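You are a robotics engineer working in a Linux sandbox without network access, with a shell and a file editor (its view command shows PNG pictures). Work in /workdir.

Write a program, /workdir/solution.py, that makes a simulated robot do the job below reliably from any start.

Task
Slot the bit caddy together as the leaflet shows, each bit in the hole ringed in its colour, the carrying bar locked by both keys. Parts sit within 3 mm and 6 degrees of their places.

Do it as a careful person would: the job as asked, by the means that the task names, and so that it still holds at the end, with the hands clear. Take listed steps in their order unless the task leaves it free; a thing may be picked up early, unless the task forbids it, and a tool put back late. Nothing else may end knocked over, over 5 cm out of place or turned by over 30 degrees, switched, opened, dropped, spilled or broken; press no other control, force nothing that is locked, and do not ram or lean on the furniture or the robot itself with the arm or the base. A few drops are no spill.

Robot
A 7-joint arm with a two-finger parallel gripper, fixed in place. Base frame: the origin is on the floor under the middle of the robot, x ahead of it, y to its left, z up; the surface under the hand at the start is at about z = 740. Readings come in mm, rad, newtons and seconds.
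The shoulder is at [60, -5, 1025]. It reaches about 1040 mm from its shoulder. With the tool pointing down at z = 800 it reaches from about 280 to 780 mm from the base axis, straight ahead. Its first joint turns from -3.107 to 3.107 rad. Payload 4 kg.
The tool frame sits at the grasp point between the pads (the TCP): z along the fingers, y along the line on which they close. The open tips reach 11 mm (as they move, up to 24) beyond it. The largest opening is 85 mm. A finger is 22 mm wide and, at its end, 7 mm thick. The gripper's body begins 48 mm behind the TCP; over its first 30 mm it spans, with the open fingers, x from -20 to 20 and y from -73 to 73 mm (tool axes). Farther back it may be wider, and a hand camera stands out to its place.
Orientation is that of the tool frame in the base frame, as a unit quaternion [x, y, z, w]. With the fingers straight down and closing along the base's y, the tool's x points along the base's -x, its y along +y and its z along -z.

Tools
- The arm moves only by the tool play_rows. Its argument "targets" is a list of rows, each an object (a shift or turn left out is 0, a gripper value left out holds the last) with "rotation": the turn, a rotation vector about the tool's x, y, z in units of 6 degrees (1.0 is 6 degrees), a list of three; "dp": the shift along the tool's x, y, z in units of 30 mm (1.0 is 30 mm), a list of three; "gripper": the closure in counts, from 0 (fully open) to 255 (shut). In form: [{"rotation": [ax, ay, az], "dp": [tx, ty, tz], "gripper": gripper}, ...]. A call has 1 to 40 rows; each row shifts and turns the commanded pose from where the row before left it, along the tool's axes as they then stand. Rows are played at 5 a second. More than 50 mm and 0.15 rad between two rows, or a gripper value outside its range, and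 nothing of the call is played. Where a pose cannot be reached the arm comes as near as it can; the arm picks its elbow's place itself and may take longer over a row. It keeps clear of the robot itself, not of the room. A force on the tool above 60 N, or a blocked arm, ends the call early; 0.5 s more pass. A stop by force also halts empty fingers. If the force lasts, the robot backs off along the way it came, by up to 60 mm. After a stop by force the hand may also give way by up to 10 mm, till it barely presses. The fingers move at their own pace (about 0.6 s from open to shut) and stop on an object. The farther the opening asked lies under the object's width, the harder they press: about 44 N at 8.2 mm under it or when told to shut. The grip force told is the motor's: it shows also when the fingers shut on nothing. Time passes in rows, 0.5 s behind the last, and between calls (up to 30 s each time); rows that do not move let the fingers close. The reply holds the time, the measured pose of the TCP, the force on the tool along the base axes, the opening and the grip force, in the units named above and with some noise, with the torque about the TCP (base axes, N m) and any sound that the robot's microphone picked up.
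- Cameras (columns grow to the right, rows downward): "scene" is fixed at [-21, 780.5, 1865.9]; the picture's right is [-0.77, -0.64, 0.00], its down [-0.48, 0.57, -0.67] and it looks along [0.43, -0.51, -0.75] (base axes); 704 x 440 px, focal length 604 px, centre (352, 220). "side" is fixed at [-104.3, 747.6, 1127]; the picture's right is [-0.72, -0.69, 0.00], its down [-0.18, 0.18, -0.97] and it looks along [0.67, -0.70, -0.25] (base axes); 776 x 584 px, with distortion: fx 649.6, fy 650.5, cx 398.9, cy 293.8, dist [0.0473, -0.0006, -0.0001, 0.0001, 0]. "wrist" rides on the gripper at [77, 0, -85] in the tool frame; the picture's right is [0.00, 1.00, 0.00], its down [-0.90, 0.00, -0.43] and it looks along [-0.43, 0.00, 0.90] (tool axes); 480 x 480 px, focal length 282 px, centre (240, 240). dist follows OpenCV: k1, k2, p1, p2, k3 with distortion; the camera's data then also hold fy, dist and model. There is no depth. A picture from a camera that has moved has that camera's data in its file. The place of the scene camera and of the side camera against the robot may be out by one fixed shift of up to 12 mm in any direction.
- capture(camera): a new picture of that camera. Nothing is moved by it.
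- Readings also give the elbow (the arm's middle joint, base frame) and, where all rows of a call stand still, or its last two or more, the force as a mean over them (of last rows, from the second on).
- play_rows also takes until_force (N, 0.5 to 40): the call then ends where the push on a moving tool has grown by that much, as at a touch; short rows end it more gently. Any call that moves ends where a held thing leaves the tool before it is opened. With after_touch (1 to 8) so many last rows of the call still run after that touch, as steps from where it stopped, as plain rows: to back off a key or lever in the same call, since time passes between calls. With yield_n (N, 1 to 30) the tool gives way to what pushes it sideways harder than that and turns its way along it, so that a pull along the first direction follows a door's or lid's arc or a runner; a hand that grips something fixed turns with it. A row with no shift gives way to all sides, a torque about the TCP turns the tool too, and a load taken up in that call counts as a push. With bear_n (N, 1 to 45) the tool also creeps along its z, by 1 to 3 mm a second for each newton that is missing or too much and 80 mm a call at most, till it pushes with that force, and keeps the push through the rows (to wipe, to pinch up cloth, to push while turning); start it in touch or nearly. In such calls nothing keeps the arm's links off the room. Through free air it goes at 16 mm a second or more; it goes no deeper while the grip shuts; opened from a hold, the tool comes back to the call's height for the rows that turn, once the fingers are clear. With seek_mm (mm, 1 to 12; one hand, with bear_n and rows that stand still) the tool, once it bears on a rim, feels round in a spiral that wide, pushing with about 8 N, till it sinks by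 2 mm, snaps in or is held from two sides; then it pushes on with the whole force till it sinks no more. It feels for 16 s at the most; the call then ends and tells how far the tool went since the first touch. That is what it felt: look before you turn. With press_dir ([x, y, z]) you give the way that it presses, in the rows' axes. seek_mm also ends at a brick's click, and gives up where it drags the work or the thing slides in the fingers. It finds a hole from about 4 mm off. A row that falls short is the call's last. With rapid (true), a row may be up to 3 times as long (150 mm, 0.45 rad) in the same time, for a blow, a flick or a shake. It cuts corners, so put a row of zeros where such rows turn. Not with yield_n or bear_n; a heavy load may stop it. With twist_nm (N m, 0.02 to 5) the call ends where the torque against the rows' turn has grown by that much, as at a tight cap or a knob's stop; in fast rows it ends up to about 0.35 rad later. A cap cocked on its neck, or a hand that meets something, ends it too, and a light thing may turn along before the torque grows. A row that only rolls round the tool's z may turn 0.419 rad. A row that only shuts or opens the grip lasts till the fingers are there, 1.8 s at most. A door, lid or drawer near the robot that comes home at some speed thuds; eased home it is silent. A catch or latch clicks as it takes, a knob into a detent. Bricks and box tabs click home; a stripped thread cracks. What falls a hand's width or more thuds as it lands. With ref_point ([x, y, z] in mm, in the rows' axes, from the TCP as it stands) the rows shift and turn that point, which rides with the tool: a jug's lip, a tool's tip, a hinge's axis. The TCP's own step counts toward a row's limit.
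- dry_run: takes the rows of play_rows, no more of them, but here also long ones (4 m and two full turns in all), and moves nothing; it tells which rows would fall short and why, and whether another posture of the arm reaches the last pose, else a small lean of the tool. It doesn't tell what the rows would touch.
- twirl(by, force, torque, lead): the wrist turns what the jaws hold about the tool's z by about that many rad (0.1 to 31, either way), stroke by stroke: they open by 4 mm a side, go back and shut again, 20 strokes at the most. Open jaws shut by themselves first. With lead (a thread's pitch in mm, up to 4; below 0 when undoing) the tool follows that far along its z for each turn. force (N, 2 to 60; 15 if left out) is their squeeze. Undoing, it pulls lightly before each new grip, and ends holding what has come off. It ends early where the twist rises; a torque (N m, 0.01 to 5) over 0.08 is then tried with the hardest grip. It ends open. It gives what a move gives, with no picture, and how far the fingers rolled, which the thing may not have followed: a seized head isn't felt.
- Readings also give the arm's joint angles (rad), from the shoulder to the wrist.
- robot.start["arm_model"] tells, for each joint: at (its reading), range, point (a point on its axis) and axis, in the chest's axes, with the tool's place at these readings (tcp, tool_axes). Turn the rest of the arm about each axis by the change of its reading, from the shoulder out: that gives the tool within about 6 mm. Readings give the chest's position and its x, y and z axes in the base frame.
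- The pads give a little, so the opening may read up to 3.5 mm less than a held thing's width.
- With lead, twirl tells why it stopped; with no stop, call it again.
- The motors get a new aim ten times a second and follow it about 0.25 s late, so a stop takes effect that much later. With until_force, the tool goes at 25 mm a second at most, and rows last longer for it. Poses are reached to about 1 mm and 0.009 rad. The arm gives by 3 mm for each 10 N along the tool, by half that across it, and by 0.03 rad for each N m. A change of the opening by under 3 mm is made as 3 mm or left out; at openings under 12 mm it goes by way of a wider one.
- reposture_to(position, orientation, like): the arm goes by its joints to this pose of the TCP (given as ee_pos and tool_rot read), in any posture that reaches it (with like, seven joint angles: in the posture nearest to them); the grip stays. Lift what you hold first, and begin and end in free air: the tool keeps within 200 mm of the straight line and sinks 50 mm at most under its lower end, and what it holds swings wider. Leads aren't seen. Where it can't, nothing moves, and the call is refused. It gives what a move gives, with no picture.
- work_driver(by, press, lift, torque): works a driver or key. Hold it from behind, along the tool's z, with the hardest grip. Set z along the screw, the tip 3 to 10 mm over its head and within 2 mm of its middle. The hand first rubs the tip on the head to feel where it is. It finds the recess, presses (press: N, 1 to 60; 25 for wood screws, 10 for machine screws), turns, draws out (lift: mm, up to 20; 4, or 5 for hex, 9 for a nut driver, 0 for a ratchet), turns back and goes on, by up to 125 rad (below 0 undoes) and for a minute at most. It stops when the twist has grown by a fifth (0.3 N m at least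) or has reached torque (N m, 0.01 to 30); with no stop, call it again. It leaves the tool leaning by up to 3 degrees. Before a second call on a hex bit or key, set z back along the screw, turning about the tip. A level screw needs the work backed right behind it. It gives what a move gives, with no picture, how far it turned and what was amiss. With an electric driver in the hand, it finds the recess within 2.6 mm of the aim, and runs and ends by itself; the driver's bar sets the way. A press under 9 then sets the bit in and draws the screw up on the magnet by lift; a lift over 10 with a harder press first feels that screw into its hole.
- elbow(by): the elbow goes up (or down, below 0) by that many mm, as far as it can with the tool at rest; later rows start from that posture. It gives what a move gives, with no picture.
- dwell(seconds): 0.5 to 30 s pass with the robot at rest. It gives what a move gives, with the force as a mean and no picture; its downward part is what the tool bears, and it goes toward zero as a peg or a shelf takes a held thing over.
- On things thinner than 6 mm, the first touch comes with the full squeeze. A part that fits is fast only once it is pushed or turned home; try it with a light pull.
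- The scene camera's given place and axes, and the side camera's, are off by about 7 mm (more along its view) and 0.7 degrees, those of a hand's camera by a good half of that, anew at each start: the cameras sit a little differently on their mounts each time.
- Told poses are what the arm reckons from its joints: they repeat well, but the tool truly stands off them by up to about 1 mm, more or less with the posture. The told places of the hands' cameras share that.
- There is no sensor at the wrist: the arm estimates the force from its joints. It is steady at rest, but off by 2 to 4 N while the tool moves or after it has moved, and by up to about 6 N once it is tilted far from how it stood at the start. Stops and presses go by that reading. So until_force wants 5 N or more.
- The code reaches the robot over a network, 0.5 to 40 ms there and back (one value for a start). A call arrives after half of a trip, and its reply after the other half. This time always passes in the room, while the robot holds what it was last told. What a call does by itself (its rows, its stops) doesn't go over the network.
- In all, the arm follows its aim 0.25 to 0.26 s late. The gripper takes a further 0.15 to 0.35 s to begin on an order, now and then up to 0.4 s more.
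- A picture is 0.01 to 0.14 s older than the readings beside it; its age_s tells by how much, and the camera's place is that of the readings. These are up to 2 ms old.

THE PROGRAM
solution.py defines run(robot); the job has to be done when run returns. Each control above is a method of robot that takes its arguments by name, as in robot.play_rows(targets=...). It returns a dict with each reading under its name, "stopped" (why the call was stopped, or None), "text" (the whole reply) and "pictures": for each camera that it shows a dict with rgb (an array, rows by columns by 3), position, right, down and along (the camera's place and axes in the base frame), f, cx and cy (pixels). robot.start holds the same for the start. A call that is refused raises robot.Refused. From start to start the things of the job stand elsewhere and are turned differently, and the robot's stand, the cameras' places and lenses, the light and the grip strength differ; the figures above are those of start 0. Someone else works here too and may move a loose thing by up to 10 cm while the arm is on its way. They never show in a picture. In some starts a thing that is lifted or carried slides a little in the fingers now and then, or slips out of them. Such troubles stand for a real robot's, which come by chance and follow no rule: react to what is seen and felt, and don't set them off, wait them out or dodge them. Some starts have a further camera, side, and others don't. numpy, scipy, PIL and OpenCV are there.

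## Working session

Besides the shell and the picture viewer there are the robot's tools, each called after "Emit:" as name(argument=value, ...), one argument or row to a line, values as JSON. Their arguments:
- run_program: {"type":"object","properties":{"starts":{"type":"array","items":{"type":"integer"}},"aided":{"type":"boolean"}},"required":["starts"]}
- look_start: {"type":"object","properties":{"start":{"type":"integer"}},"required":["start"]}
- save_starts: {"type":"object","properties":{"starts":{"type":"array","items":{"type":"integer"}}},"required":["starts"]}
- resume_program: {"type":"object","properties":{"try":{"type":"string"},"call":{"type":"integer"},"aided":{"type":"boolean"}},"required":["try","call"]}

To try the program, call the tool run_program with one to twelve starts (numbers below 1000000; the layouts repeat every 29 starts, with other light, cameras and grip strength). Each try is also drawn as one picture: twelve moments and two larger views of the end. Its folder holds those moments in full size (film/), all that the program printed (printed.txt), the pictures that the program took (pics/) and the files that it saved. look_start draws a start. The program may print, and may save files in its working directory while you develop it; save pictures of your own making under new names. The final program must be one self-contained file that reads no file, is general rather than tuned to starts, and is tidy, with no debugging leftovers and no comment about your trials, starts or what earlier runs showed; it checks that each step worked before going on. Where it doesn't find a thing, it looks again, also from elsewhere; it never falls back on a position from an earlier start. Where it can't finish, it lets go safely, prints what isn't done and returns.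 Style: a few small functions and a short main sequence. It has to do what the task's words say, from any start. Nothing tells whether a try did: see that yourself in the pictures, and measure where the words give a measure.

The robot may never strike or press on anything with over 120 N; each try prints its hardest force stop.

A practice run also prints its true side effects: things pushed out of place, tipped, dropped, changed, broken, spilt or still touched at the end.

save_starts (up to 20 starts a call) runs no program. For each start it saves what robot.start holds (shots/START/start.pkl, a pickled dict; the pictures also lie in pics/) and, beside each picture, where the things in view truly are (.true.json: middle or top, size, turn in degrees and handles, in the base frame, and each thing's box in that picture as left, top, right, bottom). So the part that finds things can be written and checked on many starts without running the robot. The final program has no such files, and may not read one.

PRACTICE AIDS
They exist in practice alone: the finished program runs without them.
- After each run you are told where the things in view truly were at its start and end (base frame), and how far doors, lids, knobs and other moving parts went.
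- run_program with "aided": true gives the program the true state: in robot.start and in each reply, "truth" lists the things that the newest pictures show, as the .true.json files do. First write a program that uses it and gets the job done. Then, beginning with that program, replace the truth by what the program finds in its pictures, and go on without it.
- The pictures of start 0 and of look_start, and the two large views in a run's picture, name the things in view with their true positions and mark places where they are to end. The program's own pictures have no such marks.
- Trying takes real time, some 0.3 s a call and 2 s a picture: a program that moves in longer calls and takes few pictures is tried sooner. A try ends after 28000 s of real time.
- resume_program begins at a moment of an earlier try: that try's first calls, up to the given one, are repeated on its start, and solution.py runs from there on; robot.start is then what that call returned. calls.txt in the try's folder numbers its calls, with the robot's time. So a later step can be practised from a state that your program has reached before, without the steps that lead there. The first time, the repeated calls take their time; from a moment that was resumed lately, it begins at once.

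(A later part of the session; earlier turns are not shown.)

View /workdir/pics/a.png

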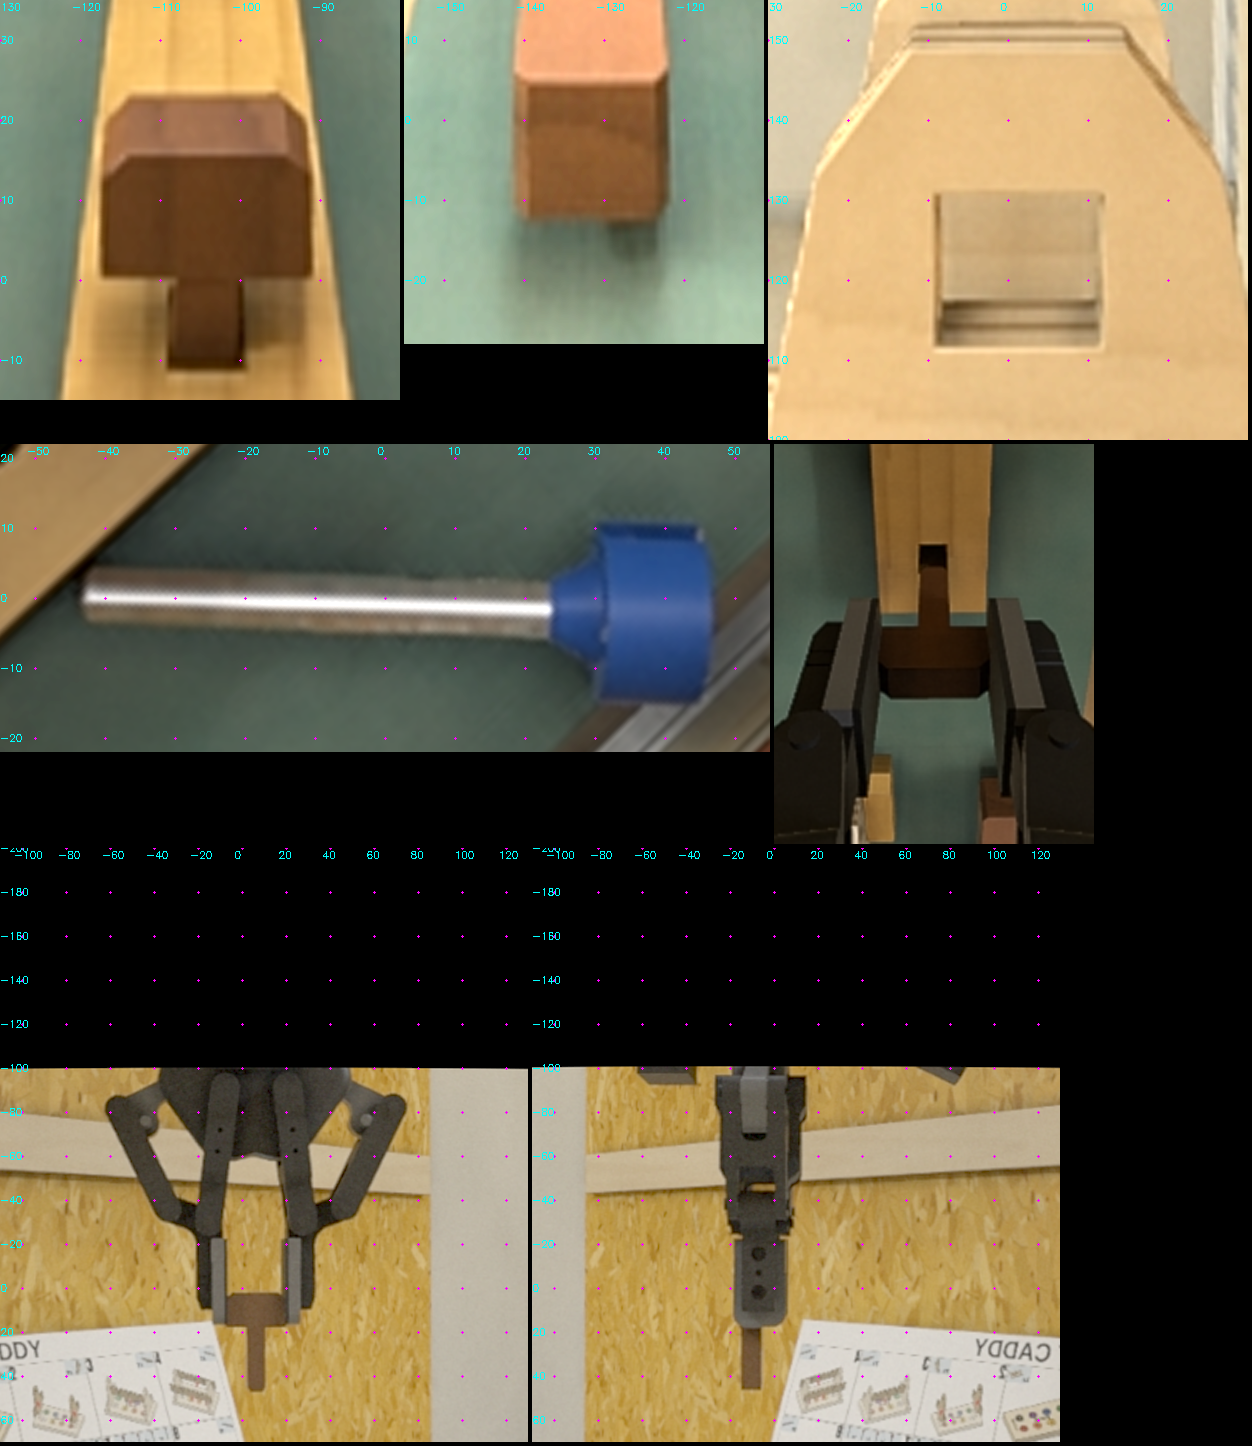

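```bash
cd /workdir; echo ------; cat dev/motion.py; echo ------; ls -R dev src | head -50; nproc
```

```text
------
import numpy as np, cv2, pickle, time
from scipy.spatial.transform import Rotation as Rot
LOG = open('log.txt', 'w', buffering=1)
def log(*a): print(*a, file=LOG)
np.set_printoptions(suppress=True, linewidth=200)
DOWN = np.diag([-1., 1., -1.]); UP = np.array([0, 0, 1.])
CAM = np.array([76.5, 0, -85.3])
def rot(v): return Rot.from_rotvec(v).as_matrix()
def rz(d): return rot([0, 0, np.radians(d)])
def ry(d): return rot([0, np.radians(d), 0])
def rx(d): return rot([np.radians(d), 0, 0])
def counts(w): return int(np.clip(round((85.3 - w) * 3), 0, 255))
def split(p, R):
    axis = np.cross(-UP, R[:, 2]); lean = axis * np.arccos(np.clip(-R[2, 2], -1, 1)) / max(np.linalg.norm(axis), 1e-9)
    flat = rot(-lean) @ R; az = np.degrees(np.arctan2(p[1], p[0] - 60))
    return lean, az + (np.degrees(np.arctan2(-flat[1, 0], -flat[0, 0])) - az) % 360
class Arm:
    def __init__(s, robot):
        s.robot = robot; s.o = np.zeros(3); s.K = np.eye(3); s.take(robot.start); s.sync()
        lean, yaw = split(s.bp, s.bR); az = np.degrees(np.arctan2(s.bp[1], s.bp[0] - 60))
        want = az + 180 + np.degrees(s.r['joint angles'][6])
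        s.yaw = yaw + 360 * round((want - yaw) / 360)
    def sync(s): s.cp, s.cR = s.bp.copy(), s.bR.copy()
    def take(s, r):
        s.r = r; s.bp = np.array(r['ee_pos'], float); s.bR = Rot.from_quat(r['tool_rot']).as_matrix(); return r
    @property
    def p(s): return s.K.T @ (s.bp - s.o)
    @property
    def R(s): return s.K.T @ s.bR
    def rows(s, p, R, step=48.):
        p, R = s.o + s.K @ p, s.K @ R
        l0, y0 = split(s.cp, s.cR); y0 += 360 * round((s.yaw - y0) / 360); l1, y1 = split(p, R)
        n = int(max(1, np.ceil(np.linalg.norm(p - s.cp) / step), np.ceil(np.hypot(np.linalg.norm(l1 - l0), np.radians(y1 - y0)) / .135)))
        out = []; d = (p - s.cp) / n
        for t in np.arange(1, n + 1) / n:
            Rn = rot(l0 + t * (l1 - l0)) @ rz(y0 + t * (y1 - y0)) @ DOWN
            out.append({'dp': (s.cR.T @ d / 30).tolist(), 'rotation': (Rot.from_matrix(s.cR.T @ Rn).as_rotvec() / np.radians(6)).tolist()}); s.cR = Rn
        s.cp = p; s.yaw = y1
        return out
    def show(s, tag=''):
        log(f"{s.r['time']:.1f}", tag, s.p.round(1), 'err', np.round(s.K.T @ (s.bp - s.cp), 1), np.round(np.degrees(Rot.from_matrix(s.bR @ s.cR.T).as_rotvec()), 1), 'F', s.r['wrist_force'], 'w', s.r['width'], 'q', np.round(s.r['joint angles'], 1), (s.r['stopped'] or '')[:90])
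    def go(s, *way, step=48., grip=None, tag='go', **kw):
        rows = [r for p, R in way for r in s.rows(np.array(p, float), R, step)]
        if grip is not None: rows[0]['gripper'] = counts(grip)
        while rows:
            s.take(s.robot.play_rows(targets=rows[:40], **kw)); rows = rows[40:]
        s.show(tag)
        if np.linalg.norm(s.bp - s.cp) > 4 or s.r['stopped']: s.sync()
        return s.r
    def snap(s, name, cam='wrist'):
        r = s.robot.capture(camera=cam); pic = r['pictures'][cam]
        pickle.dump({'pic': pic, 'p': s.bp, 'R': s.bR, 'w': s.r['width'], 'truth': r.get('truth')}, open(f'{name}.pkl', 'wb'))
        return pic
------
dev:
ba0.py
base.py
findkit.py
he0.npy
motion.py
ortho.py
sheet.py
truth.py
vis0.py

src:
2
```

```bash
cd /workdir; cat dev/findkit.py; echo ------; cat dev/vis0.py; echo ------; cat dev/truth.py; echo -----; cat solution.py | tail -80
```

```text
import sys; sys.path.insert(0,'dev')
import numpy as np,cv2,pickle,time,truth
from scipy.ndimage import map_coordinates
RINGS={'black':(28,-84),'purple':(28,-28),'blue':(28,28),'green':(28,84),'red':(-28,-84),'orange':(-28,-28),'yellow':(-28,28),'white':(-28,84)}
PAINT={'black':(.25,.27,.31),'purple':(.53,.36,.82),'blue':(.27,.44,.86),'green':(.23,.53,.35),'red':(.8,.27,.3),'orange':(.97,.55,.33),'yellow':(.92,.8,.33),'white':(.88,.93,1.02)}
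def project(p,P):
    q=(P-p['position'])@np.array([p['right'],p['down'],p['along']]).T
    n=q[...,:2]/np.maximum(q[...,2:],1)
    if 'dist' in p:
        r2=np.minimum((n**2).sum(-1,keepdims=True),2); n=n*(1+p['dist'][0]*r2+p['dist'][1]*r2**2)
    return n*[p['f'],p.get('fy',p['f'])]+[p['cx']-.5,p['cy']-.5]
def find(p,z=776,s=4.):
    g=np.arange(-900,900,s); X,Y=np.meshgrid(np.arange(-200,1000,s),g)
    uv=project(p,np.dstack([X,Y,0*X+z])).astype(np.float32)
    top=np.log(cv2.GaussianBlur(cv2.remap(p['rgb'],uv[...,0],uv[...,1],cv2.INTER_LINEAR).astype(np.float32),(0,0),.8)+8)
    best=(-9,)
    k=np.arange(-30,31)*s; A,B=np.meshgrid(k,k)
    for yaw in range(0,360,5):
        c,sn=np.cos(np.radians(yaw)),np.sin(np.radians(yaw)); u,v=c*A+sn*B,-sn*A+c*B
        t=np.zeros(A.shape+(3,),np.float32); m=(abs(u)<62)&(abs(v)<104)
        for n,(x,y) in RINGS.items(): t[np.hypot(u-x,v-y)<17]=np.log(PAINT[n])
        t[m]-=t[m].mean(0); t[~m]=0
        t/=np.linalg.norm(t)
        num=cv2.filter2D(top[...,0],-1,t[...,0])+cv2.filter2D(top[...,1],-1,t[...,1])+cv2.filter2D(top[...,2],-1,t[...,2])
        mm=m.astype(np.float32)
        var=cv2.filter2D((top**2).sum(-1),-1,mm)-(cv2.filter2D(top,-1,mm)**2).sum(-1)/mm.sum()
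        sc=num/np.sqrt(np.maximum(var,0)+20); i=np.unravel_index(sc.argmax(),sc.shape)
        if sc[i]>best[0]: best=(sc[i],X[i],Y[i],yaw)
    return best
if __name__=='__main__':
  for s in range(29):
    st=pickle.load(open(f'shots/{s}/start.pkl','rb')); o,yaw=truth.kit(s); out=[]
    t=time.time()
    for c in ('scene','side','wrist'):
        b=find(st['pictures'][c]); out.append(f"{c} {b[0]:.2f} {b[1]-o[0]:.0f} {b[2]-o[1]:.0f} {(b[3]-yaw+180)%360-180:.0f}")
    print(s,o.round(),yaw,' | '.join(out),round(time.time()-t,1))
------
import sys; sys.path.insert(0,'dev')
import numpy as np,cv2,pickle,time,truth
from scipy.ndimage import map_coordinates
from scipy.optimize import least_squares
from scipy.spatial.transform import Rotation as Rot
np.set_printoptions(suppress=True, linewidth=200)
def rot(v): return Rot.from_rotvec(v).as_matrix()
def rz(d): return rot([0, 0, np.radians(d)])
RINGS={'black':(28,-84),'purple':(28,-28),'blue':(28,28),'green':(28,84),'red':(-28,-84),'orange':(-28,-28),'yellow':(-28,28),'white':(-28,84)}
class View:
    def __init__(s,pic):
        s.rgb=pic['rgb']; s.im=s.rgb.astype(np.float32); s.f=pic['f']
        u,_,vt=np.linalg.svd(np.array([pic['right'],pic['down'],pic['along']]).T); s.R0=u@vt; s.C0=np.array(pic['position'],float)
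    def place(s,he,o,K):
        s.R=K.T@s.R0@rot(he[3:6]); s.C=K.T@(s.C0+s.R0@he[:3]-o); return s
    def px(s,P):
        q=(P-s.C)@s.R; return q[...,:2]/np.maximum(q[...,2:],1)*s.f+239.5
    def at(s,uv):
        return np.stack([map_coordinates(s.im[...,c],[uv[...,1],uv[...,0]],order=1,mode='nearest') for c in range(3)],-1)
    def edges(s,P,T,W):
        a=s.px(P); t=s.px(P+T*.1)-a; n=np.c_[t[:,1],-t[:,0]]/np.linalg.norm(t,axis=1)[:,None]
        k=np.arange(-W-1,W+1.01,.25); pr=s.at(a[:,None]+k[None,:,None]*n[:,None])
        g=np.linalg.norm(pr[:,4:]-pr[:,:-4],axis=-1); j=g.argmax(1)
        w=np.clip(g-0.5*g.max(1,keepdims=True),0,None)*(abs(np.arange(g.shape[1])-j[:,None])<7)
        off=(w*k[2:-2]).sum(1)/(w.sum(1)+1e-9)
        ok=(g.max(1)>10)&(abs(a-239.5).max(1)<232)
        return a+off[:,None]*n,n,ok
def circle(c,r,n=32):
    a=np.linspace(0,2*np.pi,n,endpoint=False)
    return np.array(c)+r*np.c_[np.cos(a),np.sin(a),0*a],np.c_[-np.sin(a),np.cos(a),0*a]
def outline(pts,step=5):
    P=[];T=[];pts=np.array(pts,float)
    for a,b in zip(pts,np.roll(pts,-1,0)):
        L=np.linalg.norm(b-a); n=max(1,int(L/step))
        P.append(a+(b-a)*((np.arange(n)+.5)/n)[:,None]); T.append(np.tile((b-a)/L,(n,1)))
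    return np.vstack(P),np.vstack(T)
def rect(u,v,a,b,z=0): return [(u-a,v-b,z),(u+a,v-b,z),(u+a,v+b,z),(u-a,v+b,z)]
def plate_model(r=16.8):
    M=[circle((*c,0),r) for k,c in RINGS.items() if k!='white']+[outline(rect(0,0,4.75,30.25)),outline(rect(0,112,30.25,4.75)),outline(rect(0,-112,30.25,4.75)),outline(rect(0,0,75,135),10)]
    return np.vstack([m[0] for m in M]),np.vstack([m[1] for m in M])
def calibrate(V,o,yaw,zsig=1e3,Ws=(7,4,2,2)):
    P,T=plate_model(); x=np.zeros(11+6*len(V))
    def setup(x):
        for i,v in enumerate(V):
            v.place(x[:6],o+x[6:9],rz(yaw+x[9])); d=x[11+6*i:17+6*i]; v.C=v.C+d[:3]; v.R=rot(d[3:])@v.R
    sig=np.r_[[5]*3,[.01]*3,1e3,1e3,zsig,1e3,1,np.tile([.4]*3+[.0008]*3,len(V))]
    for W in Ws:
        setup(x); E=[v.edges(P,T,W) for v in V]
        def res(x):
            setup(x); r=np.concatenate([((v.px(P[ok])-m[ok])*n[ok]).sum(1)-x[10] for v,(m,n,ok) in zip(V,E)])
            return np.r_[np.sign(r)*np.sqrt(np.log1p((r/(.15*W))**2)),x/sig]
        x=least_squares(res,x,x_scale=sig.clip(0,1),max_nfev=15).x
    setup(x)
    r=np.concatenate([((v.px(P[ok])-m[ok])*n[ok]).sum(1)-x[10] for v,(m,n,ok) in zip(V,E)])
    return x,np.median(abs(r))
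if __name__=='__main__':
  for s in [1,2,3,7,10,12,13,15,17,19,21,23]:
    V=[View(pickle.load(open(f'runs/008_start{s}/c{i}.pkl','rb'))['pic']) for i in range(3)]
    o,yaw=truth.kit(s); t=time.time()
    x,m=calibrate(V,o,yaw)
    print(s,'he',x[:3].round(1),np.degrees(x[3:6]).round(2),'plate',x[6:11].round(2),round(m,2),'kin',abs(x[11:].reshape(-1,6)).max(0)[:3].round(2),round(time.time()-t,1))
    x,m=calibrate(V,o,yaw,.01)
    print('   ',x[:3].round(1),np.degrees(x[3:6]).round(2),'plate',x[6:11].round(2))
    pickle.dump(x[:6],open(f'runs/008_start{s}/he.pkl','wb'))
  V=[View(pickle.load(open(f'runs/005_start0/{n}.pkl','rb'))['pic']) for n in ('plate0','plate1','plate2','plate3','bar0','rail0','rail1')]+[View(pickle.load(open(f'runs/007_start0/{n}.pkl','rb'))['pic']) for n in ('g_pre','g_done')]
  x,m=calibrate(V,*truth.kit(0),.01); print(x[:11].round(4),m); np.save('dev/he0.npy',np.r_[x[:6],0,0])
------
import json,glob,numpy as np,pickle
def things(s):
    T={}
    for f in glob.glob(f'/workdir/shots/{s%29}/pics/*.true.json'):
        for t in json.load(open(f))['things']: T[(t['name'],tuple(t['centre']))]=t
    return list(T.values())
def kit(s):
    t=[t for t in things(s) if t['name']=='tenoned rail'][0]
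    yaw=t['yaw']+90; a=np.radians(yaw)
    return np.array([t['centre'][0]-133*np.cos(a),t['centre'][1]-133*np.sin(a),776]),yaw
def bits(s):
    o,yaw=kit(s); a=np.radians(yaw); R=np.array([[np.cos(a),-np.sin(a),0],[np.sin(a),np.cos(a),0],[0,0,1]])
    return {t['name'].split()[0]:(R.T@(np.array(t['centre'])-o),t['yaw']-yaw,t['tilt']) for t in things(s) if 'bit' in t['name']}
-----
import numpy as np, cv2, pickle, time
from scipy.spatial.transform import Rotation as Rot
LOG = open('log.txt', 'w', buffering=1)
def log(*a): print(*a, file=LOG)
np.set_printoptions(suppress=True, linewidth=200)
DOWN = np.diag([-1., 1., -1.]); UP = np.array([0, 0, 1.])
CAM = np.array([76.5, 0, -85.3])
def rot(v): return Rot.from_rotvec(v).as_matrix()
def rz(d): return rot([0, 0, np.radians(d)])
def ry(d): return rot([0, np.radians(d), 0])
def rx(d): return rot([np.radians(d), 0, 0])
def counts(w): return int(np.clip(round((85.3 - w) * 3), 0, 255))
def split(p, R):
    axis = np.cross(-UP, R[:, 2]); lean = axis * np.arccos(np.clip(-R[2, 2], -1, 1)) / max(np.linalg.norm(axis), 1e-9)
    flat = rot(-lean) @ R; az = np.degrees(np.arctan2(p[1], p[0] - 60))
    return lean, az + (np.degrees(np.arctan2(-flat[1, 0], -flat[0, 0])) - az) % 360
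class Arm:
    def __init__(s, robot):
        s.robot = robot; s.o = np.zeros(3); s.K = np.eye(3); s.take(robot.start); s.sync()
        lean, yaw = split(s.bp, s.bR); az = np.degrees(np.arctan2(s.bp[1], s.bp[0] - 60))
        want = az + 180 + np.degrees(s.r['joint angles'][6])
        s.yaw = yaw + 360 * round((want - yaw) / 360)
    def sync(s): s.cp, s.cR = s.bp.copy(), s.bR.copy()
    def take(s, r):
        s.r = r; s.bp = np.array(r['ee_pos'], float); s.bR = Rot.from_quat(r['tool_rot']).as_matrix(); return r
    @property
    def p(s): return s.K.T @ (s.bp - s.o)
    @property
    def R(s): return s.K.T @ s.bR
    def rows(s, p, R, step=48.):
        p, R = s.o + s.K @ p, s.K @ R
        l0, y0 = split(s.cp, s.cR); y0 += 360 * round((s.yaw - y0) / 360); l1, y1 = split(p, R)
        n = int(max(1, np.ceil(np.linalg.norm(p - s.cp) / step), np.ceil(np.hypot(np.linalg.norm(l1 - l0), np.radians(y1 - y0)) / .135)))
        out = []; d = (p - s.cp) / n
        for t in np.arange(1, n + 1) / n:
            Rn = rot(l0 + t * (l1 - l0)) @ rz(y0 + t * (y1 - y0)) @ DOWN
            out.append({'dp': (s.cR.T @ d / 30).tolist(), 'rotation': (Rot.from_matrix(s.cR.T @ Rn).as_rotvec() / np.radians(6)).tolist()}); s.cR = Rn
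        s.cp = p; s.yaw = y1
        return out
    def show(s, tag=''):
        log(f"{s.r['time']:.1f}", tag, s.p.round(1), 'err', np.round(s.K.T @ (s.bp - s.cp), 1), np.round(np.degrees(Rot.from_matrix(s.bR @ s.cR.T).as_rotvec()), 1), 'F', s.r['wrist_force'], 'w', s.r['width'], 'q', np.round(s.r['joint angles'], 1), (s.r['stopped'] or '')[:90])
    def go(s, *way, step=48., grip=None, tag='go', **kw):
        rows = [r for p, R in way for r in s.rows(np.array(p, float), R, step)]
        if grip is not None: rows[0]['gripper'] = counts(grip)
        while rows:
            s.take(s.robot.play_rows(targets=rows[:40], **kw)); rows = rows[40:]
        s.show(tag)
        if np.linalg.norm(s.bp - s.cp) > 4 or s.r['stopped']: s.sync()
        return s.r
    def snap(s, name, cam='wrist'):
        r = s.robot.capture(camera=cam); pic = r['pictures'][cam]
        pickle.dump({'pic': pic, 'p': s.bp, 'R': s.bR, 'w': s.r['width'], 'truth': r.get('truth')}, open(f'{name}.pkl', 'wb'))
        return pic
CAMZ = np.array([-.431, 0, .902])
def view(tgt, dist, yaw, lean, up=0.25):
    R = rz(yaw) @ ry(lean) @ DOWN
    d = CAMZ - up * np.array([-.902, 0, -.431]); d /= np.linalg.norm(d)
    return np.array(tgt, float) - R @ (CAM + d * dist), R
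def run(robot):
    a = Arm(robot); a.o = np.array([550, 35, 776.])
    def via(pr, name, h=170):
        p, R = pr
        a.go(([a.p[0], a.p[1], max(h, a.p[2])], a.R), ([p[0], p[1], max(h, p[2])], R), (p, R)); a.snap(name)
    via(view((-105, -315, 10), 170, 90, -35), 'keyside')
    via(view((-132, -145, -5), 170, 90, -35), 'barend')
    via(view((100, -190, -10), 200, 180, 25, 0.1), 'blue')
    via(view((2, -443, -10), 170, 180, 25, 0.1), 'green')
    R = rz(90) @ DOWN
    a.go(([0, -400, 170], a.R), ([-105, -255, 120], R), ([-105, -255, 30], R), grip=40); a.snap('key_open')
    a.go(([-105, -255, 30], R), grip=0); a.go(([-105, -255, 30], R)); a.snap('key_shut')
    a.go(([-105, -255, 60], R), step=6); a.snap('key_up')
    a.go(([-105, -255, 250], R), ([-330, 350, 330], rz(135) @ DOWN)); a.snap('key_side', 'side')
    a.go(([-330, 350, 330], rz(225) @ DOWN)); a.snap('key_side2', 'side')
    via(view((-55, 370, 96), 150, 90, -45), 'window', 260)
```

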